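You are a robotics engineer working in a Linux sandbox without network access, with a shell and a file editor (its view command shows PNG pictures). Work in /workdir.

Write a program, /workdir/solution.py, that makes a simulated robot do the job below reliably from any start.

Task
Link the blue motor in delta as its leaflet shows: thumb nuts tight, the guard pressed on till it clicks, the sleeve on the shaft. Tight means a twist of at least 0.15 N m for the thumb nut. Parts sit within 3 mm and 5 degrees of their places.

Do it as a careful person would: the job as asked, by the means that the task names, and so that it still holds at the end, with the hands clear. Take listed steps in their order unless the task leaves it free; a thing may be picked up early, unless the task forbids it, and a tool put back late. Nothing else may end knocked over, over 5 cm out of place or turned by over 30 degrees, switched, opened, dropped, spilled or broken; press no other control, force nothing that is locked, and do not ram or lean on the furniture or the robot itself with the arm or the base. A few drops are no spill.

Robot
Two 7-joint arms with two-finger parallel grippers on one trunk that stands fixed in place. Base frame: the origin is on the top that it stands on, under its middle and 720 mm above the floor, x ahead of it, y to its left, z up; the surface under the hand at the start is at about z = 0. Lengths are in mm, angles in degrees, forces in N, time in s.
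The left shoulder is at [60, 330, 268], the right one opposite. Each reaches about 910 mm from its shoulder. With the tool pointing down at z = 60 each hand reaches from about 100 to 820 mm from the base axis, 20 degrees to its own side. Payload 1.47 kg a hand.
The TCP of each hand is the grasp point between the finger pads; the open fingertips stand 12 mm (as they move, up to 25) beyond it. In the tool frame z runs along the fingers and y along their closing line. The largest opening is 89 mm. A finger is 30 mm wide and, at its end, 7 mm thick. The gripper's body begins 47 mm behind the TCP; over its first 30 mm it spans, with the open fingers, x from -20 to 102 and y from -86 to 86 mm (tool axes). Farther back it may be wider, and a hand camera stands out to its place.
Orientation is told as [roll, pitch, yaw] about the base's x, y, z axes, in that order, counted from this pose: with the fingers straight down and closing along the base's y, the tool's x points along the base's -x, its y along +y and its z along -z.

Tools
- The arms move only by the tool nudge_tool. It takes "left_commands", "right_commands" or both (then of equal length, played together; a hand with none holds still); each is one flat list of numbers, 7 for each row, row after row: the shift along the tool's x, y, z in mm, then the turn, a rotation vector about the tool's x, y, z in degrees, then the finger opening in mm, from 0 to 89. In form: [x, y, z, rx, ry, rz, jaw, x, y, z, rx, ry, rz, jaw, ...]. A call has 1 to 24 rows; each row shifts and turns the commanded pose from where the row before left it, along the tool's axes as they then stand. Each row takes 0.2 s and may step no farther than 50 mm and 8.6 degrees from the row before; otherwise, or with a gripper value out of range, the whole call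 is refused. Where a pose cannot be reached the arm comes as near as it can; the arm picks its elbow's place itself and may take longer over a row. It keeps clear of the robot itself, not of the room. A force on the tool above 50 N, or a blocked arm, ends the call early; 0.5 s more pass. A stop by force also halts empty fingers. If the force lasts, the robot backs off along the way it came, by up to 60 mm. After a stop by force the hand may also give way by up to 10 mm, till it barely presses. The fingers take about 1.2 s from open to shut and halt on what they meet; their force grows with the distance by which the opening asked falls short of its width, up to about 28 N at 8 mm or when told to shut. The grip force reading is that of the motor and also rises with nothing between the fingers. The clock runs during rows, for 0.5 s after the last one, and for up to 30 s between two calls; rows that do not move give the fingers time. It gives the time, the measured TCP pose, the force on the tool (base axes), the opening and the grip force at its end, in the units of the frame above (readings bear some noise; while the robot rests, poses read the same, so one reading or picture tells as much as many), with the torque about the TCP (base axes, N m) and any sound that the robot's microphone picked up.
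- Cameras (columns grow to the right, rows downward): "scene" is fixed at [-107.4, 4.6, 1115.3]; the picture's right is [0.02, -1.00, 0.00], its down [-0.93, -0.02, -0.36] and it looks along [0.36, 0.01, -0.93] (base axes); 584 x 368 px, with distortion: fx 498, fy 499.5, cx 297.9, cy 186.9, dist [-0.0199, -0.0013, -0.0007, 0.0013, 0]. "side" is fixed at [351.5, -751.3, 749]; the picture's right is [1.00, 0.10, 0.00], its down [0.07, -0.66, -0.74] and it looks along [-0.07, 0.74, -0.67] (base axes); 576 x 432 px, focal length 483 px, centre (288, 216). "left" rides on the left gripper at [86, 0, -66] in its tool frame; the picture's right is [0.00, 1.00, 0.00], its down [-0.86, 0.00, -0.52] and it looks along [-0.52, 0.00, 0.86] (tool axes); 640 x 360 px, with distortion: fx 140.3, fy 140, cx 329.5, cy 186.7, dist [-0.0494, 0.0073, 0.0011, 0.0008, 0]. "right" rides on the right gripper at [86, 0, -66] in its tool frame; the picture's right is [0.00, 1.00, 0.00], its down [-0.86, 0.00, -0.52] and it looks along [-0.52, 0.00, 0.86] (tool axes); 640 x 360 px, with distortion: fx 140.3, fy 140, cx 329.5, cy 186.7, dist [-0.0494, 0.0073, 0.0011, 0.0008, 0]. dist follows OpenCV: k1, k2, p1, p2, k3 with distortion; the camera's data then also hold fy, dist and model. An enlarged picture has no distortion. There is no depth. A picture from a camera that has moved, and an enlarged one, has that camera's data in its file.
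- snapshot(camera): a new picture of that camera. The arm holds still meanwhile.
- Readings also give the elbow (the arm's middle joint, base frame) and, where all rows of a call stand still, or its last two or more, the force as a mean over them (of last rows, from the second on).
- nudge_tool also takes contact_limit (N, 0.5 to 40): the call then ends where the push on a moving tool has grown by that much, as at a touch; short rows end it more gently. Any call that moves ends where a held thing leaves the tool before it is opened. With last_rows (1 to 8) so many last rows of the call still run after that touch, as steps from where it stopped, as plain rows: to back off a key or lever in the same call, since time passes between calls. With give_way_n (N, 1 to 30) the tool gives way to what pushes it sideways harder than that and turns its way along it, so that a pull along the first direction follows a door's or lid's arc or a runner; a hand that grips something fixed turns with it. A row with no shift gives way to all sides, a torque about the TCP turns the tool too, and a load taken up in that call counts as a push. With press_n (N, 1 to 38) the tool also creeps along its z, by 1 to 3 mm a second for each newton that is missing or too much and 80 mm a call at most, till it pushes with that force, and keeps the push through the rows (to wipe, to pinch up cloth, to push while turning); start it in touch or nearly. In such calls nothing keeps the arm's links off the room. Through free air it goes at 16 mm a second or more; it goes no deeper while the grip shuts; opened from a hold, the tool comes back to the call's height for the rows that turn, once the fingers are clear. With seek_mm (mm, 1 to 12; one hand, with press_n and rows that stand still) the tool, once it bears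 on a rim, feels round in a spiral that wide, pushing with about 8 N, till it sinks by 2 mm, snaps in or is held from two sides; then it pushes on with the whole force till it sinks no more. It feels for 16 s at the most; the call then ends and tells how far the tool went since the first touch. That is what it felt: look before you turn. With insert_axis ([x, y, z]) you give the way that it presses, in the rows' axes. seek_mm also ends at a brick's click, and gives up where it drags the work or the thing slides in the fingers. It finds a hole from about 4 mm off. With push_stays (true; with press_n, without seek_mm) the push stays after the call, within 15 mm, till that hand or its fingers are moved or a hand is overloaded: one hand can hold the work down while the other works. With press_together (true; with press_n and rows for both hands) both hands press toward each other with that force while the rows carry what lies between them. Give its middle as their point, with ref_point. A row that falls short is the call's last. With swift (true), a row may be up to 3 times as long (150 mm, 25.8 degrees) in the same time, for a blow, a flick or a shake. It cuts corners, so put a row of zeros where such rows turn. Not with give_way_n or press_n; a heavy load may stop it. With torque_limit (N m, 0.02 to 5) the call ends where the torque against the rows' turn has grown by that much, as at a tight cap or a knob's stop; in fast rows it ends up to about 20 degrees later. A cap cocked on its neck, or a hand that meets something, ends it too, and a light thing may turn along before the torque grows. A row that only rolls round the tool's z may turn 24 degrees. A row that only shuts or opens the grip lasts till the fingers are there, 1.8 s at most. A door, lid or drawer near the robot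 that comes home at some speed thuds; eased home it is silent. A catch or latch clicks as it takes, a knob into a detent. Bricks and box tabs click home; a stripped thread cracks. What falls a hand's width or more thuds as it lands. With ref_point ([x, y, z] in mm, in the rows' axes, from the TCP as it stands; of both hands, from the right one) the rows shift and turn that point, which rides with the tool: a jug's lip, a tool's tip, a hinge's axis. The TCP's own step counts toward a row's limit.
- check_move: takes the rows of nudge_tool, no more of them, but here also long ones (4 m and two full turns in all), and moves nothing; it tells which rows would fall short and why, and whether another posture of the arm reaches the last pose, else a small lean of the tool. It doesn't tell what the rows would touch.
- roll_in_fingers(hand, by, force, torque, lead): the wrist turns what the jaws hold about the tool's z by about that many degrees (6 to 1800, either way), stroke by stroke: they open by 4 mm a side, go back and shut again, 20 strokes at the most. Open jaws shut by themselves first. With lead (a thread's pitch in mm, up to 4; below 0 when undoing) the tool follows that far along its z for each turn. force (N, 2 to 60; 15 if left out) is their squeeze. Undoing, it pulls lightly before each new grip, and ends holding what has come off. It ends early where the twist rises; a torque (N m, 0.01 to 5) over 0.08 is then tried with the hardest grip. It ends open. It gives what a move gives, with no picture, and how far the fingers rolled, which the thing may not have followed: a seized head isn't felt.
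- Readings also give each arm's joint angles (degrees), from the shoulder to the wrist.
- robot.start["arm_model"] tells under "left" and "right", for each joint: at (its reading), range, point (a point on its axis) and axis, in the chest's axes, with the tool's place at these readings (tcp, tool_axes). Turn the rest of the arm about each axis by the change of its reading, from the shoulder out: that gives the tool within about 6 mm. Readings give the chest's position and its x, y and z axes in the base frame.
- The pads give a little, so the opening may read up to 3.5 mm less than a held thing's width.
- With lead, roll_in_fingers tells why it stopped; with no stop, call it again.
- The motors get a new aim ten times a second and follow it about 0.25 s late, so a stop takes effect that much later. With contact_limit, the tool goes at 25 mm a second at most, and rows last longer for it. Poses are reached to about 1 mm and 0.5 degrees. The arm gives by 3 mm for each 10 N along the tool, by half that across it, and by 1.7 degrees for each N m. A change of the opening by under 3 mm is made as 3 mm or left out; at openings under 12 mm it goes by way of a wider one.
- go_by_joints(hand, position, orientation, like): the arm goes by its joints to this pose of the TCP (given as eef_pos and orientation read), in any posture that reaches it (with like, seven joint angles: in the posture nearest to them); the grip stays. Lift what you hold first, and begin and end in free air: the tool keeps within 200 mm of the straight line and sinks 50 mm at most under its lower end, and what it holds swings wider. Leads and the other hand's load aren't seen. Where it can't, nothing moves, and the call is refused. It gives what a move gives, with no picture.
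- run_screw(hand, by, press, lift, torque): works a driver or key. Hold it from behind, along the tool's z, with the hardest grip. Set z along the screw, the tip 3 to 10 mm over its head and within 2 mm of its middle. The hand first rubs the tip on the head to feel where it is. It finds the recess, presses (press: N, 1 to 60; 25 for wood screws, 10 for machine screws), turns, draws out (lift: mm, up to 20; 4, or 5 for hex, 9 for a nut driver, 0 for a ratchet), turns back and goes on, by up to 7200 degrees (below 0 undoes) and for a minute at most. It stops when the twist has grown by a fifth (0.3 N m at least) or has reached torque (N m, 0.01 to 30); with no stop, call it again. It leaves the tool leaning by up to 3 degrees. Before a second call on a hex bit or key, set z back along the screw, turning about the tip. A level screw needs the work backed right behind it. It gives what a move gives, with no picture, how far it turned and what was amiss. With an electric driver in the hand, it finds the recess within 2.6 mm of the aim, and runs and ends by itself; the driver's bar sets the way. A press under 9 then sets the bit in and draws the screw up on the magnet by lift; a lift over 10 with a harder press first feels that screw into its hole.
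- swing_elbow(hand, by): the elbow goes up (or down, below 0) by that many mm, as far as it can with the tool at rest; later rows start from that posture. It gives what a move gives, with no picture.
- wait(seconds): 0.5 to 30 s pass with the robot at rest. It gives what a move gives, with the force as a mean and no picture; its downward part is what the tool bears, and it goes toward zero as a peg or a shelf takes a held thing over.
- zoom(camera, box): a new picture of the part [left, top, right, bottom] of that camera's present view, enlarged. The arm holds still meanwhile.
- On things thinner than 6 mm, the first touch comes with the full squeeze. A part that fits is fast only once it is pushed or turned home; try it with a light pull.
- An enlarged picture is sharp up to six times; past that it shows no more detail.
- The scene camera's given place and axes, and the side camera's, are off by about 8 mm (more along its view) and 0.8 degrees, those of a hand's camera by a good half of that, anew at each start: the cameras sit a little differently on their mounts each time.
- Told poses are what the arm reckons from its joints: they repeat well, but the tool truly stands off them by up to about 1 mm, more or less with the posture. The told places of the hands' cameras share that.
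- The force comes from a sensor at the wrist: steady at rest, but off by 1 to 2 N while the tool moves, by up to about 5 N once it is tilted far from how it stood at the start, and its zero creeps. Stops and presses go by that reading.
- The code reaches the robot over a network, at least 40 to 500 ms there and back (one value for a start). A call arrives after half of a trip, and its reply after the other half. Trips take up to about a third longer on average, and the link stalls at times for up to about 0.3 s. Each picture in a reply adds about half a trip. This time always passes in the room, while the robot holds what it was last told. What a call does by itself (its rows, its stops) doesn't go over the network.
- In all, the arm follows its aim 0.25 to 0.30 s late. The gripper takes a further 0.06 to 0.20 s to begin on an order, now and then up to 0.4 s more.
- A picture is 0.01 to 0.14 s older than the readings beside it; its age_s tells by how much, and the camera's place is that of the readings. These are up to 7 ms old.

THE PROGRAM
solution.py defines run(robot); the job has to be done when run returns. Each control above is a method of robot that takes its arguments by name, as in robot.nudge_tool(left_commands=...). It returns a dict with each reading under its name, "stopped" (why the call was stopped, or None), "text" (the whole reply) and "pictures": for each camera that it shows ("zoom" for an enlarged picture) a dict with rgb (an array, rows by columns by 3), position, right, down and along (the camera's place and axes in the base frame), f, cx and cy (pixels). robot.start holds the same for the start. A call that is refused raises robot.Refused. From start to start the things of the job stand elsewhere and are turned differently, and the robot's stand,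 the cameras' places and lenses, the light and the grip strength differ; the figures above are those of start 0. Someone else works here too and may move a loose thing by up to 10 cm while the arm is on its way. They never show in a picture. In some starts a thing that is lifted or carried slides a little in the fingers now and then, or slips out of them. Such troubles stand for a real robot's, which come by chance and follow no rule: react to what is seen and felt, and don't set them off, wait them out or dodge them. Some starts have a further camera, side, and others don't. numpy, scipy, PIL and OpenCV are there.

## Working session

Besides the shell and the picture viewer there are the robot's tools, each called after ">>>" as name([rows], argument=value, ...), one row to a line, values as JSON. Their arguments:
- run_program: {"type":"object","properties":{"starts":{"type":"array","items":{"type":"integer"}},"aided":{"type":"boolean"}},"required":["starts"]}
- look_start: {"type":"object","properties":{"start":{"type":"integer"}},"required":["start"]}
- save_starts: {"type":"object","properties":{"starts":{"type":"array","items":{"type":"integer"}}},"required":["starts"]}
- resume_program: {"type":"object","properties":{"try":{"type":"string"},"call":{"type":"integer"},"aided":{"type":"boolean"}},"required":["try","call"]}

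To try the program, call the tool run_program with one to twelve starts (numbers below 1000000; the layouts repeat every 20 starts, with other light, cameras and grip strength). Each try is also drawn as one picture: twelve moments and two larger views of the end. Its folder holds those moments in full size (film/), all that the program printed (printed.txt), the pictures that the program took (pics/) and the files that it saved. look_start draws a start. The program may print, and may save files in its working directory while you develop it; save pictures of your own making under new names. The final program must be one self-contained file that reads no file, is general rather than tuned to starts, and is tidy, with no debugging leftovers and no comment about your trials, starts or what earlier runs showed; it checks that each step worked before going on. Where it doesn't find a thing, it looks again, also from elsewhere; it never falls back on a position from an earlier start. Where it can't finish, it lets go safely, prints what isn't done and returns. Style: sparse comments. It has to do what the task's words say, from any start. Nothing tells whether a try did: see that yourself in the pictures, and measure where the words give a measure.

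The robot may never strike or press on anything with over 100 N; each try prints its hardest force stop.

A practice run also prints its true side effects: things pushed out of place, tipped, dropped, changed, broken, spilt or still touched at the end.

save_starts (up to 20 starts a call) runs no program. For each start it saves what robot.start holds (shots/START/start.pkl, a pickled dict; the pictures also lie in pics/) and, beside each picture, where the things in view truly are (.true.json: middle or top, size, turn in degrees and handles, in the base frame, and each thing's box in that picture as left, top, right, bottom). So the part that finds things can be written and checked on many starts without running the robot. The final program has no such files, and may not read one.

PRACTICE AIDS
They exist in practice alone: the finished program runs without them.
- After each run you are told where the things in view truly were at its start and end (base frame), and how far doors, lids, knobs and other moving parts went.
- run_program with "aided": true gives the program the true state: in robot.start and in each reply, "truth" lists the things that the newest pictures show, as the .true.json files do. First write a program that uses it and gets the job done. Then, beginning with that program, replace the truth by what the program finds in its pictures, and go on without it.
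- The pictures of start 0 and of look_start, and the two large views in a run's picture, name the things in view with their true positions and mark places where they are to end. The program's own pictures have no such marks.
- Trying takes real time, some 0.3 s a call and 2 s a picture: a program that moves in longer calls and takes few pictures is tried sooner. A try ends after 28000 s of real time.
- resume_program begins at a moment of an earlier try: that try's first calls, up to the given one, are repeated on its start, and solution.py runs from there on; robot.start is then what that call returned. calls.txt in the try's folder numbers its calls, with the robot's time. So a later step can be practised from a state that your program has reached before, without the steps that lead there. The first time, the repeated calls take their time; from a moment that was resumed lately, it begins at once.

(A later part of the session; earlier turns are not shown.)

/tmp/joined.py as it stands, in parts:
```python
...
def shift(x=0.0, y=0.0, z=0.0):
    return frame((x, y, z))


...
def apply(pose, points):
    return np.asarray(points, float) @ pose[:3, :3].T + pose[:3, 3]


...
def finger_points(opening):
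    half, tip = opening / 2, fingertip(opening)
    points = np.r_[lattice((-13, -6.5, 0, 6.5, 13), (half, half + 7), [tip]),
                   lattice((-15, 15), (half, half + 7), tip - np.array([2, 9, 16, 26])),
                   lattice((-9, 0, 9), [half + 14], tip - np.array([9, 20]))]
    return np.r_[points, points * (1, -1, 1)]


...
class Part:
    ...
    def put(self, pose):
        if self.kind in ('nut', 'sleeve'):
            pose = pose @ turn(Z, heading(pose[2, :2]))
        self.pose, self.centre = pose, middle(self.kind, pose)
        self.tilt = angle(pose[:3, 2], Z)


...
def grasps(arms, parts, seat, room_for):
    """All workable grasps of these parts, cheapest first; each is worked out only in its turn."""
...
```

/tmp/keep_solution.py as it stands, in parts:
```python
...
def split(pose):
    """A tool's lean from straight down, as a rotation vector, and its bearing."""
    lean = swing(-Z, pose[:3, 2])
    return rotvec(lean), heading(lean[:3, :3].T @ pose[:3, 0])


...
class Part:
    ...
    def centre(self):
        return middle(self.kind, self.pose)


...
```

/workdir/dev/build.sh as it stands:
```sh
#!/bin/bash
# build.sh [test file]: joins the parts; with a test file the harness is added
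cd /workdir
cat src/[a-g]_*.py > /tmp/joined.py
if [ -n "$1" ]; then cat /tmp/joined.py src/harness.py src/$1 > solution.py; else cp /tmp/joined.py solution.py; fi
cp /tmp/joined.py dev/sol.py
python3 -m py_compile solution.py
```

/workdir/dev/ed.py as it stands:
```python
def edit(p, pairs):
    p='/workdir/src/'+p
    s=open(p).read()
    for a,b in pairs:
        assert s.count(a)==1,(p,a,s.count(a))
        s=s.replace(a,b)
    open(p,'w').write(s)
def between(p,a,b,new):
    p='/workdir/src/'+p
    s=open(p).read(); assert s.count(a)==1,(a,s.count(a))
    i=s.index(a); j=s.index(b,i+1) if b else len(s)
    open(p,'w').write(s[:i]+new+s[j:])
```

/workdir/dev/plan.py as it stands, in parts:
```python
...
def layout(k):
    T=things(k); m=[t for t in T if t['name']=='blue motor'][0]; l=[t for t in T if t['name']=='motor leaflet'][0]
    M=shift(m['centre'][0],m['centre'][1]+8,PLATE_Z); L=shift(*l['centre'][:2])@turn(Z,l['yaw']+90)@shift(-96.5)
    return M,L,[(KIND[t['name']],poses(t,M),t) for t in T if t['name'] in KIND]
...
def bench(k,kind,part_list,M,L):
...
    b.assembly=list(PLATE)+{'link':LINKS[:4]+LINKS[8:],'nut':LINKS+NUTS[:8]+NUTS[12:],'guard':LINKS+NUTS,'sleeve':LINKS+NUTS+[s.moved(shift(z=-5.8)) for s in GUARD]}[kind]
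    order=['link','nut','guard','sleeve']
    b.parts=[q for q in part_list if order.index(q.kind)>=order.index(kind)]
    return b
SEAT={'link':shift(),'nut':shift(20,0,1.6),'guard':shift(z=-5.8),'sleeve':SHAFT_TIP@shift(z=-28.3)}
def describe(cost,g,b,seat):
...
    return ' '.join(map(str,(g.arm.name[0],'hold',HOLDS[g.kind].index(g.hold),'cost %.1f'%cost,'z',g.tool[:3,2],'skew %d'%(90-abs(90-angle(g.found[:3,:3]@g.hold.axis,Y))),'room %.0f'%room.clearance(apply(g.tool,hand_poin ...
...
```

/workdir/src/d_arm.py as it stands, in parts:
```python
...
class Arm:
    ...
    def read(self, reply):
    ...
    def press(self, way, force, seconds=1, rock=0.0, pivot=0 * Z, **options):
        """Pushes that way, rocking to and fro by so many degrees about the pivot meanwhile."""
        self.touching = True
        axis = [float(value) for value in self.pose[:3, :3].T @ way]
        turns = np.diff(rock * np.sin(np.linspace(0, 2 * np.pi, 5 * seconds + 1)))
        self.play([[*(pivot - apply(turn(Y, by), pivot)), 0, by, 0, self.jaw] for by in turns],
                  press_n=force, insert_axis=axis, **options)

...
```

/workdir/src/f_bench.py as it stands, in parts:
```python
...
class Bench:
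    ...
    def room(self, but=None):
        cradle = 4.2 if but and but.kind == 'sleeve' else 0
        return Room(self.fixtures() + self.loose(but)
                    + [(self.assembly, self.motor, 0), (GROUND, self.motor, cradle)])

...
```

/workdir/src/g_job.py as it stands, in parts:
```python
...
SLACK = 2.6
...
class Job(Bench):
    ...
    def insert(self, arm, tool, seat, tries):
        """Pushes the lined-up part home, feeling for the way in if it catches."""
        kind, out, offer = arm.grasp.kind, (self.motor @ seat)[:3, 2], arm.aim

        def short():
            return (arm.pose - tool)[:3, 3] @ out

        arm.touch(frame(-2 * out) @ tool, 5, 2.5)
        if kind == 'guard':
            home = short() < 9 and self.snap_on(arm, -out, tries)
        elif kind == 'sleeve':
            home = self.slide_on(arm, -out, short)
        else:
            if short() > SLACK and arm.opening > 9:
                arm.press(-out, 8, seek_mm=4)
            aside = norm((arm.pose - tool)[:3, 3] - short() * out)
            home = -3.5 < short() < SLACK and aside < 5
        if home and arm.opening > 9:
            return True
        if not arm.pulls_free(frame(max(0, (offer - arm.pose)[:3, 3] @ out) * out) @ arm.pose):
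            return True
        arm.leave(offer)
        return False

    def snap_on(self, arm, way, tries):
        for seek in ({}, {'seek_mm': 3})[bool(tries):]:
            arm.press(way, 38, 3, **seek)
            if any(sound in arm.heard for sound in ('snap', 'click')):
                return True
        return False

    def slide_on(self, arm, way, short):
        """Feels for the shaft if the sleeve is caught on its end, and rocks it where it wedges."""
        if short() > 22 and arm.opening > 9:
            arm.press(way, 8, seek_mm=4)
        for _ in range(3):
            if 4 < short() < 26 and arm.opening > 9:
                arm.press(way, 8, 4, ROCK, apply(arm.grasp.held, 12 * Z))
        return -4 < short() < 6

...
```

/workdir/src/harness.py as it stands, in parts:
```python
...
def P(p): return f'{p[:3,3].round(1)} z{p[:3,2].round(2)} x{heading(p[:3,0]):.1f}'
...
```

```bash
cd /workdir; sed -n 864,880p runs/025_start105/log.txt | cut -c1-330; echo; sed -n 1024,1040p runs/025_start110/log.txt | cut -c1-330; echo; sed -n 1164,1173p runs/025_start103/log.txt | cut -c1-330; echo; sed -n 953,962p runs/025_start109/log.txt | cut -c1-330
```

```text
  #847 t=1272.2 r n=1 [251.5, -201.3, 97.7] [-0.1, -12.4, 89.6] F [0.3, 0.1, -0.2] Tz 0.01 o 22.1 q 19 -46 9 178 26 45 99 ez 509 {'contact_limit': 8}  
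sight_held [-17.8  -0.   26.5] z[ 0.98  0.   -0.21] x180.0
sight_held -> #848 True [-17.8  -0.   26.5] z[ 0.98  0.   -0.21] x180.0 0.75
sight_shaft -> #849 [252.8 -39.1 154.6] z[0. 0. 1.] x-0.4 0.39
  #851 t=1274.7 r n=1 [251.4, -201.1, 97.9] [-0.1, -12.4, 89.7] F [0.4, -0.1, -0.2] Tz 0.02 o 22.1 q 20 -46 9 178 26 45 99 ez 509   
line_up -> [ 251.9 -163.7   97.6] z[ 0.    0.21 -0.98] x-90.4
  #852 t=1276.6 r n=16 [251.4, -192.8, 98.2] [-0.1, -12.4, 89.6] F [0.5, -0.1, 0.1] Tz 0.0 o 22.1 q 21 -45 10 177 27 44 100 ez 513 {'contact_limit': 5} {'stopped': 'stopped in row 6 (right hand): the force on the tool changed by as much as was asked; the commanded pose now l'} 
  #853 t=1296.8 r n=5 [247.8, -163.5, 98.7] [-0.1, -11.9, 89.4] F [2.0, -9.9, -1.8] Tz -0.03 o 22.1 q 24 -41 16 175 31 41 105 ez 523 {'press_n': 8, 'seek_mm': 4} {'the right tool went since the first touch': [-4.2, 2.9, 0.3]} 
insert -> True off [-4.11  0.21  1.1 ] load [ 1.6 -9.8 -1.6]
  #854 t=1297.9 r n=1 [247.8, -163.6, 98.8] [0.1, -12.2, 89.3] F [0.4, -3.6, -3.6] Tz -0.01 o 22.1 q 24 -41 16 175 31 41 104 ez 523   
  #855 t=1299.5 r n=1 [247.9, -163.5, 98.8] [0.1, -12.2, 89.3] F [0.4, -0.2, 0.0] Tz 0.01 o 27.6 q 24 -41 16 175 31 41 104 ez 523   
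  #856 t=1300.9 r n=3 [248.6, -162.8, 151.0] [0.0, -12.2, 89.3] F [0.5, -0.2, -0.1] Tz 0.02 o 27.6 q 21 -50 14 170 26 55 107 ez 496   
  #859 t=1303.5 l n=1 [150.4, 599.8, 289.9] [-0.1, -0.4, -160.0] F [0.6, 0.6, -0.2] Tz 0.0 o 0.0 q -73 -39 1 140 0 79 -52 ez 530   
  #860 t=1306.2 l n=0 [360.4, 383.8, 186.6] [9.4, -1.3, -128.1] F [-0.1, 0.5, -0.4] Tz 0.0 o 0.0 q -13 -35 -2 156 8 54 32 ez 539 {'like': '-12 -35 -3 156 8 54 33'}  
  #861 t=1308.8 l n=0 [254.0, 121.0, 95.0] [0.0, -15.0, -90.5] F [0.1, 0.4, -0.5] Tz -0.01 o 0.0 q 46 -30 -4 172 19 29 116 ez 547 {'like': '48 -31 -7 173 16 29 118'}  
  #863 t=1310.2 l n=1 [254.3, 122.1, 95.4] [0.0, -15.1, -90.6] F [0.0, 0.5, -0.5] Tz 0.0 o 0.0 q 46 -31 -4 172 19 29 116 ez 547   
  #864 t=1313.0 l n=17 [253.7, 97.5, 95.2] [0.0, -15.0, -90.6] F [0.7, 1.0, -0.6] Tz -0.02 o 0.0 q 49 -26 -2 170 21 27 118 ez 555 {'contact_limit': 3.5} {'stopped': 'stopped in row 10 (left hand): the force on the tool changed by as much as was asked; the commanded pose now l'} 

  #1002 t=1285.4 r n=1 [251.4, -152.7, 98.2] [0.0, -12.0, 89.8] F [-0.9, 0.8, -0.3] Tz -0.01 o 21.4 q 40 -37 -3 175 14 36 117 ez 534 {'contact_limit': 8}  
sight_held [-18.7  -0.   26.7] z[ 0.98  0.   -0.21] x-180.0
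sight_held -> #1003 True [-18.7  -0.   26.7] z[ 0.98  0.   -0.21] x-180.0 0.76
sight_shaft -> #1004 [252.1  10.1 154.3] z[-0. -0.  1.] x-0.3 0.4
  #1006 t=1286.9 r n=1 [251.4, -152.8, 98.3] [-0.1, -12.0, 89.8] F [-1.0, 0.7, -0.1] Tz -0.01 o 21.4 q 40 -37 -3 175 14 36 117 ez 534   
line_up -> [ 251.6 -115.3   97.5] z[ 0.    0.21 -0.98] x-90.3
  #1007 t=1288.9 r n=16 [252.2, -140.1, 98.5] [-0.1, -12.0, 89.8] F [-0.5, 0.4, 0.2] Tz 0.0 o 21.4 q 41 -34 -2 173 15 34 118 ez 540 {'contact_limit': 5} {'stopped': 'stopped in row 7 (right hand): the force on the tool changed by as much as was asked; the commanded pose now l'} 
  #1008 t=1308.7 r n=5 [245.3, -110.9, 98.5] [0.5, -11.5, 89.1] F [-0.4, -7.6, -4.0] Tz -0.21 o 21.4 q 43 -29 4 170 19 32 122 ez 549 {'press_n': 8, 'seek_mm': 4} {'the right tool went since the first touch': [-6.8, 2.8, 0.4]} 
  #1009 t=1309.5 r n=1 [245.5, -111.0, 98.4] [0.8, -11.6, 89.1] F [-2.5, -3.1, -3.8] Tz -0.24 o 21.4 q 43 -29 4 170 19 33 122 ez 549   
  #1010 t=1310.5 r n=11 [245.7, -111.1, 98.4] [0.7, -11.9, 89.2] F [-0.5, 0.0, -0.3] Tz -0.03 o 21.4 q 43 -29 4 170 20 32 121 ez 549 {'contact_limit': 9} {'stopped': 'stopped in row 2 (right hand): the force on the tool changed by as much as was asked; the commanded pose now l'} 
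pulls_free -> WARN fast
insert -> True off [-5.88  4.18  0.9 ] load [ 0.5 -0.7 -0.2]
  #1011 t=1311.5 r n=1 [245.7, -111.1, 98.4] [0.7, -11.9, 89.2] F [-0.7, 0.4, 0.2] Tz -0.01 o 27.7 q 43 -29 4 170 20 32 121 ez 549   
  #1012 t=1312.7 r n=3 [245.6, -111.4, 148.7] [0.6, -11.9, 89.2] F [-0.5, 0.7, -0.2] Tz -0.01 o 27.7 q 40 -38 5 166 17 46 124 ez 530   
  #1015 t=1314.5 l n=1 [150.2, 600.8, 290.5] [0.3, 0.0, -160.0] F [0.1, -1.0, 0.2] Tz 0.0 o 0.0 q -73 -38 1 140 1 79 -52 ez 530   
  #1016 t=1316.9 l n=0 [333.3, 404.5, 187.7] [8.7, -1.3, -127.0] F [0.1, -1.3, 0.3] Tz 0.02 o 0.0 q -18 -40 -3 159 7 57 29 ez 528 {'like': '-18 -40 -3 159 7 57 29'}  
  #1017 t=1319.2 l n=0 [252.3, 170.3, 94.8] [0.1, -15.0, -90.0] F [-0.1, -1.3, 0.3] Tz 0.0 o 0.0 q 36 -40 -5 178 16 36 110 ez 525 {'like': '37 -40 -7 177 14 36 110'}  

sight_held -> #1109 True [-22.4  -0.1  23. ] z[ 1.    0.   -0.09] x180.0 0.81
sight_shaft -> #1110 [352.8   9.5 154.6] z[-0.  0.  1.] x-0.1 0.47
  #1112 t=1533.0 r n=1 [352.5, -154.4, 96.5] [-0.3, -4.9, 90.2] F [0.4, -0.8, 0.9] Tz 0.02 o 22.1 q 25 -13 4 156 9 35 112 ez 565   
line_up -> [ 352.5 -116.2   96.7] z[-0.    0.09 -1.  ] x-90.0
  #1113 t=1535.0 r n=17 [352.2, -145.6, 96.3] [-0.3, -4.9, 90.2] F [0.5, -1.7, 0.5] Tz 0.01 o 22.1 q 26 -12 5 155 9 35 113 ez 565 {'contact_limit': 5} {'stopped': 'stopped in row 7 (right hand): the force on the tool changed by as much as was asked; the commanded pose now l'} 
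  #1114 t=1541.9 r n=5 [353.5, -117.0, 98.9] [1.0, -4.1, 90.2] F [0.7, -1.4, 0.5] Tz 0.02 o 22.1 q 27 -9 8 150 8 37 118 ez 566 {'press_n': 8, 'seek_mm': 4} {'stopped': 'stopped in row 5 (right hand): it sank and bears again, or is held from two sides; the commanded pose is now t', 'the right tool went since the first touch': [1.
insert -> True off [ 0.99 -0.77  2.23] load [ 0.3 -0.6 -0.4]
  #1115 t=1543.2 r n=1 [353.5, -117.0, 98.8] [1.0, -4.1, 90.2] F [0.6, -0.5, 0.6] Tz 0.01 o 28.3 q 27 -9 8 150 8 37 118 ez 566   
  #1116 t=1544.5 r n=3 [353.1, -116.9, 149.1] [0.9, -4.1, 90.2] F [0.4, -0.9, 0.1] Tz 0.03 o 28.3 q 26 -16 8 147 8 47 118 ez 564   
  #1119 t=1546.8 l n=1 [150.3, 600.9, 290.0] [0.3, -0.2, -159.7] F [0.3, 0.2, 0.4] Tz 0.02 o 0.0 q -73 -38 1 140 0 79 -52 ez 531   

sight_shaft -> #936 [253.1 -39.5 155.2] z[0. 0. 1.] x-0.6 0.38
  #938 t=1325.7 r n=1 [251.4, -201.8, 97.9] [0.0, -12.3, 89.7] F [-0.9, 1.9, -0.2] Tz 0.01 o 22.0 q 19 -46 9 178 25 45 99 ez 509   
line_up -> [ 251.9 -164.1   97.4] z[ 0.    0.21 -0.98] x-90.6
  #939 t=1327.6 r n=16 [251.8, -191.6, 97.3] [0.0, -12.3, 89.7] F [-0.9, 1.0, -1.0] Tz -0.01 o 22.0 q 21 -44 10 177 27 43 100 ez 515 {'contact_limit': 5} {'stopped': 'stopped in row 6 (right hand): the force on the tool changed by as much as was asked; the commanded pose now l'} 
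  #940 t=1335.5 r n=5 [254.0, -163.2, 98.5] [0.6, -11.2, 89.5] F [-1.0, 0.2, -0.4] Tz -0.01 o 22.0 q 23 -38 15 173 29 41 105 ez 531 {'press_n': 8, 'seek_mm': 4} {'stopped': 'stopped in row 5 (right hand): it sank and bears again, or is held from two sides; the commanded pose is now t', 'the right tool went since the first touch'
insert -> True off [2.12 0.94 1.1 ] load [-0.1 -1.7 -0.2]
  #941 t=1336.7 r n=1 [254.0, -163.1, 98.5] [0.6, -11.2, 89.5] F [-0.9, 1.5, 0.0] Tz -0.01 o 27.6 q 23 -38 15 173 29 41 105 ez 531   
  #942 t=1338.0 r n=3 [253.1, -163.5, 148.2] [0.5, -11.2, 89.4] F [-0.8, 1.6, -0.6] Tz 0.01 o 27.6 q 21 -47 14 169 25 54 107 ez 505   
  #945 t=1340.0 l n=1 [151.1, 600.2, 290.1] [0.1, 0.0, -159.7] F [-0.1, 0.6, 0.1] Tz 0.02 o 0.0 q -73 -38 1 140 1 78 -52 ez 530   
  #946 t=1343.3 l n=0 [361.4, 383.7, 186.8] [9.7, -1.3, -127.8] F [-0.1, 0.3, 0.1] Tz 0.03 o 0.0 q -13 -35 -3 156 9 54 33 ez 539 {'like': '-13 -35 -3 156 9 54 33'}  
```

```bash
cd /workdir/dev; python3 - <<'E'
from ed import *
edit('f_bench.py',[("cradle = 4.2 if","cradle = 5.2 if")])
edit('g_job.py',[
("""            if short() > SLACK and arm.opening > 9:
                arm.press(-out, 8, seek_mm=4)
""","""            self.feel_in(arm, -out, lambda: short() > SLACK)
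"""),
("""    def snap_on(self""","""    def feel_in(self, arm, way, caught):
        \"\"\"Presses on lightly, then feels round for the way in if the part is still caught.\"\"\"
        for seconds, seek in ((2, {}), (1, {'seek_mm': 4})):
            if caught() and arm.opening > 9:
                arm.press(way, 8, seconds, **seek)

    def snap_on(self"""),
("""        \"\"\"Feels for the shaft if the sleeve is caught on its end, and rocks it where it wedges.\"\"\"
        if short() > 22 and arm.opening > 9:
            arm.press(way, 8, seek_mm=4)
""","""        \"\"\"Gets the sleeve over the shaft's end, and rocks it along where it wedges.\"\"\"
        self.feel_in(arm, way, lambda: short() > 22)
"""),
])
E
cd ..; dev/build.sh; ls dev; grep -n "sleeve" dev/*.py -l
```

```text
ba.py
ba2.py
base.py
base2.py
build.sh
cal.pkl
cal.py
cal2.pkl
cal2.py
cams006.pkl
cover.py
cover1.txt
dims.py
ed.py
evalzoom.py
exp_push.py
held.py
held2.py
ik.py
layouts.py
leaf.py
leaf2.py
leaf3.py
leaf4.py
lg.sh
merits.py
mont.py
mot.pkl
mot.py
plan.py
plan2.py
plan3.py
prof.py
rectv.py
sheet.py
show.py
show2.py
sol.py
stud.py
viz.py
dev/held2.py
dev/layouts.py
dev/plan.py
dev/sol.py
dev/viz.py
```

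```bash
cd /workdir/dev; cat plan.py; head -50 plan3.py; cat layouts.py | head -40
```

```text
exec(open('/workdir/dev/viz.py').read())
import time
from layouts import things
class PArm(Arm):
    def __init__(s,name): s.parked=False; s.name=name; s.side=1 if name=='left' else -1; s.shoulder=np.array([60,330*s.side,268.]); s.pose=pointing_down((300,200*s.side,280),0)
arms=[PArm('left'),PArm('right')]
def poses(t,M):
    """candidate poses from truth (sign of tilt guessed from the board)"""
    kind=KIND[t['name']]; c=np.array(t['centre']); tilt=t['tilt']; out=[]
    if kind=='link':
        R0=turn(Z,t['yaw']+90)
        Rs=[R0] if tilt==0 else [turn(Z,t['yaw']+90)@turn(X,s) for s in(90,-90)] if tilt==90 else [R0@turn(a,s*tilt) for s in (1,-1) for a in (X,Y)]
    elif kind=='guard': Rs=[turn(Z,t['yaw']+90)]
    elif kind=='sleeve': Rs=[turn(Z,t['yaw'])@turn(Y,-90)]
    else: Rs=[turn(X,tilt)] if tilt!=90 else [turn(Z,t['yaw'])@turn(Y,s) for s in (90,-90)]
    for R in Rs:
        P=frame(c)@R@frame(-middle(kind,np.eye(4))); low=apply(P,corners(kind))[:,2].min()
        floor=0 if t['foot_top_z'][0]<5 else 9.4
        P=shift(z=floor-low+(.4 if kind=='sleeve' else 0))@P
        out.append(P)
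    if kind=='link' and 0<tilt<90:
        out=[max(out,key=lambda P:Room([(GROUND[:1],M,0)]).clearance(apply(P,lattice(np.linspace(-28,28,15),(-7,0,7),[0]))).min())]
    return out
def layout(k):
    T=things(k); m=[t for t in T if t['name']=='blue motor'][0]; l=[t for t in T if t['name']=='motor leaflet'][0]
    M=shift(m['centre'][0],m['centre'][1]+8,PLATE_Z); L=shift(*l['centre'][:2])@turn(Z,l['yaw']+90)@shift(-96.5)
    return M,L,[(KIND[t['name']],poses(t,M),t) for t in T if t['name'] in KIND]
LINKS=[s.moved(shift(0,y,0)) for y in(-40,0,40) for s in LINK]
NUTS=[s.moved(shift(x,y,1.6)) for x,y in STUDS for s in NUT]

def bench(k,kind,part_list,M,L):
    b=Bench.__new__(Bench); b.motor=M; b.leaflet=(STAND,L,2); b.arms=arms
    b.assembly=list(PLATE)+{'link':LINKS[:4]+LINKS[8:],'nut':LINKS+NUTS[:8]+NUTS[12:],'guard':LINKS+NUTS,'sleeve':LINKS+NUTS+[s.moved(shift(z=-5.8)) for s in GUARD]}[kind]
    order=['link','nut','guard','sleeve']
    b.parts=[q for q in part_list if order.index(q.kind)>=order.index(kind)]
    return b
SEAT={'link':shift(),'nut':shift(20,0,1.6),'guard':shift(z=-5.8),'sleeve':SHAFT_TIP@shift(z=-28.3)}
def describe(cost,g,b,seat):
    room=b.room(g.part); S=seatings(g,seat,room,5); R=releases(g)
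    return ' '.join(map(str,(g.arm.name[0],'hold',HOLDS[g.kind].index(g.hold),'cost %.1f'%cost,'z',g.tool[:3,2],'skew %d'%(90-abs(90-angle(g.found[:3,:3]@g.hold.axis,Y))),'room %.0f'%room.clearance(apply(g.tool,hand_points(g.hold.opening))).min(),'str %d'%norm(apply(g.tool,WRIST)-g.arm.shoulder),'seat',[round(float(c),1) for c,_ in S[:1]],'rel',[round(float(c),1) for c,_ in R[:2]])))
if __name__=='__main__':
  for k in ([int(a) for a in sys.argv[1:]] or range(20)):
    M,L,items=layout(k); parts=[Part(kind,P[0]) for kind,P,t in items]
    for (kind,Ps,t),part in zip(items,parts):
        b=bench(k,kind,parts,M,L); seat=M@SEAT[kind]
        for P in Ps:
            part.put(P); t0=time.time(); G=list(itertools.islice(grasps(arms,[part],seat,b.room),1)); dt=time.time()-t0
            if not G: print(k,kind,t['centre'],t['tilt'],'NONE',round(dt,1)); continue
            if G[0][0]>3: print(k,kind,np.array(t['centre'],int)[:2],t['tilt'],describe(*G[0],b,seat),'%.1fs'%dt,flush=True)
        part.put(Ps[0])
exec(open('/workdir/dev/plan.py').read().split("if __name__")[0])
k=int(sys.argv[1]); cx=int(sys.argv[2]); arm=arms['lr'.index(sys.argv[3])]
M,L,items=layout(k); parts=[Part(kind,P[0]) for kind,P,t in items]
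for (kind,Ps,t),part in zip(items,parts):
    if int(t['centre'][0])!=cx: continue
    b=bench(k,kind,parts,M,L); seat=M@SEAT[kind]; room=b.room(part); rows=[]
    for hi,hold in enumerate(HOLDS[kind]):
        for cost,axes,lean in hand_axes(part,hold):
            tool,extra=place_pads(part,hold,axes@turn(Y,lean)[:3,:3],room)
            if extra==np.inf: continue
            st=room.strain(arm,tool); g=Grasp(arm,part,hold,tool); way=[g.tool,g.hover,shift(z=100)@g.hover]
            print(hi,lean,tool[:3,2],'c %.1f pads %.1f strain %.1f stretch %d'%(cost,extra,st,arm.stretch(tool)),'hand',room.clearance(sweep(hand_points(hold.opening),way)).min(1).round(),'fing %.1f'%room.clearance(sweep(finger_points(hold.opening),way,8),3).min(),len(releases(g)))
import json,glob,numpy as np
def things(k):
    out=[]
    for f in sorted(glob.glob(f'/workdir/shots/{k}/pics/*.true.json'))+sorted(glob.glob(f'/workdir/shots/{k+20}/pics/*.true.json')):
        for t in json.load(open(f))['things']:
            if not any(u['name']==t['name'] and np.linalg.norm(np.subtract(u['centre'],t['centre']))<6 for u in out): out.append(t)
    return out
if __name__=='__main__':
    for k in range(20):
        T=things(k); m=[t for t in T if t['name']=='blue motor'][0]; l=[t for t in T if t['name']=='motor leaflet'][0]
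        s=f"{k}: M{m['centre'][:2]} L{l['centre'][:2]} ".replace('.0','')
        for n,c in (('blue strap link','l'),('thumb nut','n'),('clear guard','g'),('shaft sleeve','s')):
            for t in T:
                if t['name']==n:
                    s+=f" {c}({t['centre'][0]:.0f},{t['centre'][1]:.0f}"+(f",t{t['tilt']}" if t['tilt'] and c!='s' else '')+(f",y{t['yaw']:.0f}" if c in 'lgs' or t['tilt'] else '')+('_' if t['foot_top_z'][0]<5 else '')+')'
        print(s)
```

```bash
cd /workdir/dev; cat > plan_sl.py <<'E'
exec(open('/workdir/dev/plan.py').read().split("if __name__")[0])
for k in range(20):
    M,L,items=layout(k); parts=[Part(kind,P[0]) for kind,P,t in items]
    for (kind,Ps,t),part in zip(items,parts):
        if kind!='sleeve': continue
        b=bench(k,kind,parts,M,L); seat=M@SEAT[kind]
        G=list(itertools.islice(grasps(arms,[part],seat,b.room),1))
        if not G: print(k,'NONE'); continue
        g=G[0][1]
        print(k,np.array(t['centre'],int),t['yaw'],describe(*G[0],b,seat),'lowest %.1f'%apply(g.tool,finger_points(g.hold.width))[:,2].min(),flush=True)
E
python3 plan_sl.py
```

```text
0 [ 296 -212   21] 89.0 r hold 0 cost 2.9 z [ 0.    0.21 -0.98] skew 0 room 20 str 244 seat [0.9] rel [1.0] lowest 16.2
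1 [ 296 -262   21] 87.0 r hold 0 cost 2.8 z [ 0.01  0.21 -0.98] skew 0 room 20 str 234 seat [0.9] rel [1.0] lowest 16.2
2 [ 296 -312   21] 86.0 r hold 0 cost 2.7 z [ 0.01  0.21 -0.98] skew 0 room 20 str 235 seat [0.8] rel [1.0] lowest 16.2
3 [ 296 -263   21] 87.0 r hold 0 cost 2.8 z [ 0.01  0.21 -0.98] skew 0 room 20 str 234 seat [0.9] rel [1.0] lowest 16.2
4 [ 196 -263   21] 88.0 r hold 12 cost 6.0 z [-0.31  0.01 -0.95] skew 0 room 20 str 221 seat [] rel [1.0] lowest 16.3
5 [ 196 -313   21] 88.0 r hold 12 cost 6.1 z [-0.41  0.01 -0.91] skew 0 room 20 str 238 seat [] rel [1.0] lowest 15.9
6 [ 196 -313   21] 89.0 r hold 12 cost 6.1 z [-0.41  0.01 -0.91] skew 0 room 20 str 238 seat [] rel [1.0] lowest 15.9
7 [ 246 -163   21] 86.0 r hold 0 cost 3.5 z [ 0.  0. -1.] skew 0 room 20 str 246 seat [] rel [1.0] lowest 17.2
8 [ 196 -263   21] 88.0 r hold 12 cost 6.0 z [-0.31  0.01 -0.95] skew 0 room 20 str 221 seat [] rel [1.0] lowest 16.3
9 [ 196 -313   21] 88.0 r hold 12 cost 6.1 z [-0.41  0.01 -0.91] skew 0 room 20 str 238 seat [] rel [1.0] lowest 15.9
10 [ 196 -263   21] 88.0 r hold 12 cost 6.0 z [-0.31  0.01 -0.95] skew 0 room 20 str 221 seat [] rel [1.0] lowest 16.3
11 [ 246 -313   21] 88.0 r hold 0 cost 4.6 z [ 0.01  0.21 -0.98] skew 0 room 20 str 188 seat [0.8] rel [1.0] lowest 16.2
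12 [ 296 -263   21] 88.0 r hold 0 cost 2.8 z [ 0.01  0.21 -0.98] skew 0 room 20 str 235 seat [0.9] rel [1.0] lowest 16.2
13 [ 196 -163   21] 88.0 r hold 0 cost 4.0 z [-0.   -0.1  -0.99] skew 0 room 20 str 230 seat [] rel [1.0] lowest 16.3
14 [ 296 -462   21] 87.0 r hold 0 cost 2.2 z [ 0.01  0.21 -0.98] skew 0 room 20 str 299 seat [0.6] rel [1.0] lowest 16.2
15 [ 296 -262   21] 86.0 r hold 0 cost 2.8 z [ 0.01  0.21 -0.98] skew 0 room 20 str 233 seat [0.9] rel [1.0] lowest 16.2
16 [ 196 -263   21] 87.0 r hold 12 cost 6.0 z [-0.31  0.02 -0.95] skew 0 room 20 str 220 seat [] rel [1.0] lowest 16.3
17 [ 196 -363   21] 87.0 r hold 12 cost 6.1 z [-0.41  0.02 -0.91] skew 0 room 20 str 241 seat [] rel [1.0] lowest 15.9
18 [ 296 -263   21] 85.0 r hold 0 cost 2.8 z [ 0.02  0.21 -0.98] skew 0 room 20 str 232 seat [0.9] rel [1.0] lowest 16.2
19 [ 246 -313   21] 88.0 r hold 0 cost 4.6 z [ 0.01  0.21 -0.98] skew 0 room 20 str 188 seat [0.8] rel [1.0] lowest 16.2
```

```bash
cd /workdir; for s in 108 110 105 109 116; do echo "== $s"; awk '/======== shaft sleeve/{f=1} f' runs/025_start$s/log.txt | grep -E "^pick|^put_down|WARN|examine|=====" | cut -c1-200; done; awk '/======== shaft sleeve/{f=1} f' runs/025_start108/log.txt | head -40 | cut -c1-220
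```

```text
== 108
attempt ======== shaft sleeve t=1024.7 real=1369 cpu=83
examine -> #815 sleeve [ 196.5 -263.2   19.6] tilt 90 x-102 merit 0.91
pick right sleeve hold 0 [ 196.6 -255.1   42.5] z[-0.   -0.41 -0.91] x89.3
pick -> WARN
attempt ======== shaft sleeve t=1052.0 real=1400 cpu=88
examine -> #833 sleeve [ 196.4 -261.    19.6] tilt 90 x88 merit 0.86
pick right sleeve hold 0 [ 196.4 -261.8   41.8] z[-0.   -0.57 -0.82] x89.7
pick -> WARN
attempt ======== shaft sleeve t=1075.3 real=1425 cpu=91
examine -> #851 sleeve [ 194.1 -262.2   19.6] tilt 90 x-108 merit 0.83
pick right sleeve hold 12 [ 193.3 -262.2   43. ] z[-0.31  0.01 -0.95] x-1.3
pick -> True
put_down 
put_down -> [ 423.8 -324.6   10.1] z[ 0.71 -0.71 -0.  ] x37.0
attempt ======== shaft sleeve t=1114.3 real=1501 cpu=106
examine -> #875 sleeve [ 436.5 -332.    10.2] tilt 90 x133 merit 0.94
pick right sleeve hold 0 [ 441.7 -337.1   32.1] z[-0.15  0.15 -0.98] x-44.3
pick -> True
== 110
attempt ======== shaft sleeve t=1202.3 real=1682 cpu=187
examine -> #946 sleeve [ 196.6 -265.7   19.2] tilt 90 x-82 merit 0.84
pick right sleeve hold 0 [ 196.6 -266.6   41.4] z[-0.   -0.57 -0.82] x89.6
pick -> WARN
attempt ======== shaft sleeve t=1229.2 real=1703 cpu=190
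examine -> #964 sleeve [ 193.6 -262.5   19.2] tilt 90 x-98 merit 0.85
pick right sleeve hold 12 [ 192.7 -262.4   42.6] z[-0.31  0.   -0.95] x-0.5
pick -> True
put_down 
put_down -> [ 424.1 -324.2    9.7] z[ 0.71 -0.71 -0.  ] x-124.0
attempt ======== shaft sleeve t=1264.4 real=1748 cpu=203
examine -> #988 sleeve [ 436.4 -331.1    9.8] tilt 90 x150 merit 0.92
pick right sleeve hold 0 [ 441.5 -336.2   31.6] z[-0.15  0.15 -0.98] x-45.0
pick -> True
pulls_free -> WARN fast
== 105
attempt ======== shaft sleeve t=1192.5 real=1602 cpu=92
examine -> #809 sleeve [ 193.6 -313.    19.4] tilt 90 x179 merit 0.73
pick right sleeve hold 12 [ 195.2 -313.    42.8] z[-0.41  0.01 -0.91] x-1.0
pick -> True
put_down 
put_down -> [ 293.9 -384.6   19.5] z[ 1. -0. -0.] x-90.0
attempt ======== shaft sleeve t=1245.5 real=1665 cpu=106
examine -> #833 sleeve [ 309.6 -386.7   19.5] tilt 90 x90 merit 0.89
pick right sleeve hold 0 [ 316.8 -386.7   41.3] z[-0.21  0.   -0.98] x-0.0
pick -> True
== 109
attempt ======== shaft sleeve t=1253.2 real=1708 cpu=156
examine -> #896 sleeve [ 194.2 -312.6   20.1] tilt 90 x-55 merit 0.71
pick right sleeve hold 12 [ 195.9 -312.5   43.4] z[-0.41  0.   -0.91] x-0.3
pick -> True
put_down 
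put_down -> [ 423.1 -374.7   10.7] z[ 0.71 -0.71  0.  ] x116.8
attempt ======== shaft sleeve t=1299.6 real=1757 cpu=167
examine -> #920 sleeve [ 432.9 -384.5   10.7] tilt 90 x143 merit 0.94
pick right sleeve hold 0 [ 438.  -389.5   32.6] z[-0.15  0.15 -0.98] x-44.9
pick -> True
== 116
attempt ======== shaft sleeve t=1194.8 real=1767 cpu=163
examine -> #881 sleeve [ 195.7 -262.1   20.7] tilt 90 x-0 merit 0.80
pick right sleeve hold 12 [ 194.9 -262.1   44.1] z[-0.31  0.   -0.95] x-0.3
pick -> True
put_down 
put_down -> [ 297.  -184.9   20.6] z[ 1. -0.  0.] x90.0
attempt ======== shaft sleeve t=1238.5 real=1823 cpu=174
examine -> #905 sleeve [ 312.6 -182.7   20.7] tilt 90 x174 merit 0.92
pick right sleeve hold 0 [ 319.8 -182.8   42.6] z[-0.21  0.   -0.98] x-0.2
pick -> True
attempt ======== shaft sleeve t=1024.7 real=1369 cpu=83
  #803 t=1028.0 l n=1 [251.5, 13.2, 279.5] [-0.2, -0.4, 119.5] F [0.2, 0.9, -0.3] Tz 0.0 o 45.2 q 55 -21 3 129 1 72 -3 ez 561   
  #804 t=1030.2 l n=0 [384.9, 366.7, 288.8] [0.0, -0.5, 159.9] F [0.2, 1.1, -0.2] Tz 0.01 o 45.2 q -8 -29 1 134 0 76 -27 ez 549 {'like': '-8 -30 2 135 1 75 -27'}  
  #805 t=1032.2 l n=0 [149.1, 599.8, 290.0] [0.1, 0.1, -160.1] F [0.1, 0.6, -0.8] Tz 0.01 o 45.2 q -73 -39 1 140 1 78 -52 ez 529 {'like': '-72 -39 0 140 0 78 -52'}  
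  #807 t=1033.1 l n=1 [150.7, 599.9, 290.0] [0.1, 0.1, -160.1] F [0.1, 0.9, -0.4] Tz 0.01 o 45.2 q -73 -39 1 140 1 78 -52 ez 529   
  #808 check right hand would fall short: row 1 (row 1: the arm would meet the robot's body; short by 157.0 mm and 43.0 degrees; another posture of the arm reaches the last pose)
  #810 t=1034.6 r n=1 [150.2, -600.2, 290.0] [0.1, 0.0, 159.9] F [-0.3, -0.3, -0.4] Tz -0.02 o 31.6 q -73 -39 1 140 1 78 -52 ez 529   
  #811 t=1036.6 r n=0 [285.0, -394.8, 179.5] [-2.7, -17.9, -146.5] F [-0.3, -0.3, -0.3] Tz -0.02 o 31.6 q -9 -32 2 153 -9 75 -37 ez 544 {'like': '-10 -32 2 153 -9 75 -37'}  
  #812 t=1038.7 r n=0 [197.8, -244.3, 98.6] [0.1, -35.0, -90.4] F [-0.1, 0.0, -0.3] Tz -0.02 o 31.6 q 52 -25 5 166 -18 70 -23 ez 556 {'like': '53 -25 4 165 -18 71 -23'}  
  #814 t=1039.5 r n=1 [197.8, -244.4, 99.7] [0.1, -35.0, -90.4] F [-0.3, -0.1, -0.4] Tz 0.01 o 31.6 q 52 -25 5 165 -17 71 -23 ez 555   
approach -> True
examine -> #815 sleeve [ 196.5 -263.2   19.6] tilt 90 x-102 merit 0.91
recheck -> True
  #818 t=1042.3 r n=1 [197.6, -244.7, 130.0] [0.2, -34.9, -90.3] F [-0.3, -0.1, -0.2] Tz 0.0 o 31.6 q 53 -31 5 163 -16 78 -26 ez 546   
  #819 t=1043.4 r n=0 [196.1, -243.2, 129.8] [0.0, -24.2, -90.8] F [-0.3, -0.3, -0.4] Tz 0.0 o 31.6 q 48 -43 5 169 -12 74 -33 ez 517 {'like': '49 -43 4 169 -12 74 -33'}  
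  #821 t=1044.3 r n=1 [197.9, -242.4, 101.4] [0.0, -23.8, -90.8] F [-0.5, -0.4, -0.1] Tz 0.01 o 31.6 q 47 -39 5 172 -13 67 -32 ez 529   
approach -> True
pick right sleeve hold 0 [ 196.6 -255.1   42.5] z[-0.   -0.41 -0.91] x89.3
  #822 t=1046.8 r n=5 [196.1, -252.1, 56.4] [-0.1, -23.8, -90.3] F [-0.4, -0.1, -0.2] Tz 0.02 o 31.6 q 45 -31 5 176 -16 54 -30 ez 546 {'contact_limit': 6}  
  #823 t=1048.4 r n=5 [196.2, -255.1, 41.9] [0.0, -24.2, -90.4] F [-0.3, -0.1, -0.3] Tz 0.0 o 31.6 q 44 -27 5 177 -18 50 -28 ez 553 {'contact_limit': 6}  
  #824 t=1049.6 r n=1 [196.2, -255.2, 41.9] [0.0, -24.2, -90.4] F [-0.2, -0.3, 0.0] Tz 0.0 o 27.2 q 44 -27 5 177 -18 50 -28 ez 553   
  #825 t=1050.6 r n=1 [196.2, -255.1, 41.8] [0.0, -24.2, -90.4] F [-0.3, 0.0, -0.5] Tz 0.0 o 32.0 q 44 -27 5 177 -18 50 -28 ez 553   
  #826 t=1052.0 r n=4 [196.6, -242.8, 101.5] [0.2, -24.0, -90.8] F [-0.4, -0.3, -0.6] Tz 0.0 o 32.0 q 47 -39 5 172 -12 67 -32 ez 529   
pick -> WARN
attempt -> False
attempt ======== shaft sleeve t=1052.0 real=1400 cpu=88
  #829 t=1054.1 r n=1 [196.7, -242.9, 101.3] [0.1, -24.0, -90.9] F [-0.5, -0.3, -0.5] Tz 0.01 o 32.0 q 47 -39 5 172 -12 67 -32 ez 529   
  #830 t=1058.4 r n=0 [196.7, -242.8, 100.6] [-0.2, 23.9, 89.4] F [-0.3, 0.1, -0.4] Tz -0.01 o 32.0 q 46 -39 6 172 -12 66 148 ez 528 {'like': '48 -39 4 172 -13 67 149'}  
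  #832 t=1059.3 r n=1 [197.0, -242.6, 101.9] [0.4, 23.9, 89.1] F [-0.4, -0.1, -0.3] Tz -0.01 o 32.0 q 46 -39 6 171 -12 67 148 ez 529   
approach -> True
examine -> #833 sleeve [ 196.4 -261.    19.6] tilt 90 x88 merit 0.86
recheck -> True
  #834 check right hand would fall short: row 1, 2 (row 1: the arm would meet the robot's body; short by 16.0 mm and 46.0 degrees; another posture of the arm reaches the last pose)
  #836 t=1062.5 r n=1 [196.3, -242.7, 130.1] [0.1, 24.0, 89.1] F [-0.6, 0.1, -0.2] Tz 0.02 o 32.0 q 46 -43 6 169 -11 74 146 ez 517   
  #837 t=1066.7 r n=0 [196.1, -244.0, 129.9] [-0.3, -35.1, -90.2] F [-0.4, -0.1, -0.5] Tz 0.01 o 32.0 q 54 -30 4 163 -16 78 -25 ez 547 {'like': '54 -31 4 163 -16 78 -25'}  
  #839 t=1067.6 r n=1 [196.9, -243.8, 99.1] [0.4, -35.1, -90.6] F [-0.3, -0.2, -0.5] Tz 0.0 o 32.0 q 53 -25 4 165 -18 71 -22 ez 556   
approach -> True
pick right sleeve hold 0 [ 196.4 -261.8   41.8] z[-0.   -0.57 -0.82] x89.7
  #840 t=1070.1 r n=5 [196.8, -257.2, 55.0] [-0.2, -35.0, -90.3] F [-0.3, -0.2, -0.3] Tz 0.01 o 32.0 q 51 -18 4 169 -22 60 -20 ez 563 {'contact_limit': 6}  
  #841 t=1071.7 r n=5 [196.4, -261.7, 41.4] [-0.2, -35.0, -90.3] F [-0.4, 0.1, -0.6] Tz 0.02 o 32.0 q 50 -15 3 170 -23 56 -18 ez 565 {'contact_limit': 6}  
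```

```bash
cd /workdir/dev; sed -i 's/cradle = 5.2 if/cradle = 5.4 if/' ../src/f_bench.py; ./build.sh; cat > plan_sl.py <<'E'
exec(open('/workdir/dev/plan.py').read().split("if __name__")[0])
dz=float(sys.argv[1])
for k in (0,4,5,7,11,13,14,17):
    M,L,items=layout(k); parts=[Part(kind,P[0]) for kind,P,t in items]
    for (kind,Ps,t),part in zip(items,parts):
        if kind!='sleeve': continue
        part.put(shift(z=dz)@part.pose)
        b=bench(k,kind,parts,M,L); seat=M@SEAT[kind]
        G=list(itertools.islice(grasps(arms,[part],seat,b.room),1))
        if not G: print(k,'NONE'); continue
        g=G[0][1]
        print(k,part.centre.round(1),t['yaw'],describe(*G[0],b,seat),'lowest %.1f'%apply(g.tool,finger_points(g.hold.width))[:,2].min(),flush=True)
E
python3 plan_sl.py 0; python3 plan_sl.py -1.5; grep -n "PLATE_Z\|BOARD\b" ../src/c_fit.py | head; grep -n "def fingertip" -A6 ../src/*.py
```

```text
0 [ 296.  -212.    20.7] 89.0 r hold 0 cost 2.9 z [ 0.    0.21 -0.98] skew 0 room 20 str 244 seat [0.9] rel [1.0] lowest 16.2
4 [ 196.  -263.    20.7] 88.0 r hold 12 cost 6.1 z [-0.31  0.01 -0.95] skew 0 room 20 str 221 seat [] rel [1.0] lowest 16.3
5 [ 196.  -313.    20.7] 88.0 r hold 12 cost 6.2 z [-0.41  0.01 -0.91] skew 0 room 20 str 238 seat [] rel [1.0] lowest 15.9
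7 [ 246.  -163.    20.7] 86.0 r hold 0 cost 3.5 z [ 0.  0. -1.] skew 0 room 20 str 246 seat [] rel [1.0] lowest 17.2
11 [ 246.  -313.    20.7] 88.0 r hold 0 cost 4.6 z [ 0.01  0.21 -0.98] skew 0 room 20 str 188 seat [0.8] rel [1.0] lowest 16.2
13 [ 196.  -163.    20.7] 88.0 r hold 0 cost 4.1 z [-0.   -0.1  -0.99] skew 0 room 20 str 230 seat [] rel [1.0] lowest 16.3
14 [ 296.  -462.    20.7] 87.0 r hold 0 cost 2.3 z [ 0.01  0.21 -0.98] skew 0 room 20 str 299 seat [0.6] rel [1.0] lowest 16.2
17 [ 196.  -363.    20.7] 87.0 r hold 12 cost 6.2 z [-0.41  0.02 -0.91] skew 0 room 20 str 241 seat [] rel [1.0] lowest 15.9
0 [ 296.  -212.    19.2] 89.0 r hold 0 cost 3.8 z [ 0.    0.21 -0.98] skew 0 room 20 str 243 seat [0.9] rel [1.0] lowest 16.2
4 [ 196.  -263.    19.2] 88.0 r hold 0 cost 7.7 z [-0.01 -0.31 -0.95] skew 0 room 20 str 194 seat [] rel [1.0] lowest 15.8
5 [ 196.  -313.    19.2] 88.0 l hold 12 cost 14.9 z [-0. -0. -1.] skew 0 room 11 str 659 seat [] rel [1.0] lowest 16.2
7 [ 246.  -163.    19.2] 86.0 r hold 0 cost 4.2 z [ 0.  0. -1.] skew 0 room 20 str 246 seat [] rel [1.0] lowest 17.2
11 [ 246.  -313.    19.2] 88.0 r hold 0 cost 5.4 z [ 0.01  0.21 -0.98] skew 0 room 20 str 188 seat [0.8] rel [1.0] lowest 16.2
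13 [ 196.  -163.    19.2] 88.0 r hold 0 cost 4.8 z [-0.   -0.1  -0.99] skew 0 room 20 str 230 seat [] rel [1.0] lowest 16.3
14 [ 296.  -462.    19.2] 87.0 r hold 0 cost 3.1 z [ 0.01  0.21 -0.98] skew 0 room 20 str 299 seat [0.6] rel [1.0] lowest 16.2
17 [ 196.  -363.    19.2] 87.0 l hold 12 cost 15.3 z [-0. -0. -1.] skew 0 room 12 str 707 seat [] rel [1.0] lowest 16.2
45:PLATE_Z, BOARD, TABLE = 155.4, -146.0, -155.4
../src/c_fit.py:67:def fingertip(opening):
../src/c_fit.py-68-    return np.interp(opening, (40, 89), (25, 12))
../src/c_fit.py-69-
../src/c_fit.py-70-
../src/c_fit.py-71-def fingers(opening):
../src/c_fit.py-72-    tip = fingertip(opening)
../src/c_fit.py-73-    pad = block((-15, opening / 2, tip - 55), (15, opening / 2 + 7, tip))
```

```bash
cd /workdir/dev; python3 plan_sl.py -0.4; cd ..; dev/build.sh t_full.py
```

```text
0 [ 296.  -212.    20.3] 89.0 r hold 0 cost 3.0 z [ 0.    0.21 -0.98] skew 0 room 20 str 244 seat [0.9] rel [1.0] lowest 15.8
4 [ 196.  -263.    20.3] 88.0 r hold 12 cost 6.2 z [-0.31  0.01 -0.95] skew 0 room 20 str 221 seat [] rel [1.0] lowest 15.9
5 [ 196.  -313.    20.3] 88.0 r hold 12 cost 6.6 z [-0.31  0.01 -0.95] skew 0 room 20 str 212 seat [] rel [1.0] lowest 15.9
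7 [ 246.  -163.    20.3] 86.0 r hold 0 cost 3.6 z [ 0.  0. -1.] skew 0 room 20 str 246 seat [] rel [1.0] lowest 16.8
11 [ 246.  -313.    20.3] 88.0 r hold 0 cost 4.7 z [ 0.01  0.21 -0.98] skew 0 room 20 str 188 seat [0.8] rel [1.0] lowest 15.8
13 [ 196.  -163.    20.3] 88.0 r hold 0 cost 4.2 z [-0.   -0.1  -0.99] skew 0 room 20 str 230 seat [] rel [1.0] lowest 15.9
14 [ 296.  -462.    20.3] 87.0 r hold 0 cost 2.4 z [ 0.01  0.21 -0.98] skew 0 room 20 str 299 seat [0.6] rel [1.0] lowest 15.8
17 [ 196.  -363.    20.3] 87.0 r hold 12 cost 6.5 z [-0.31  0.02 -0.95] skew 0 room 20 str 214 seat [] rel [1.0] lowest 15.9
```

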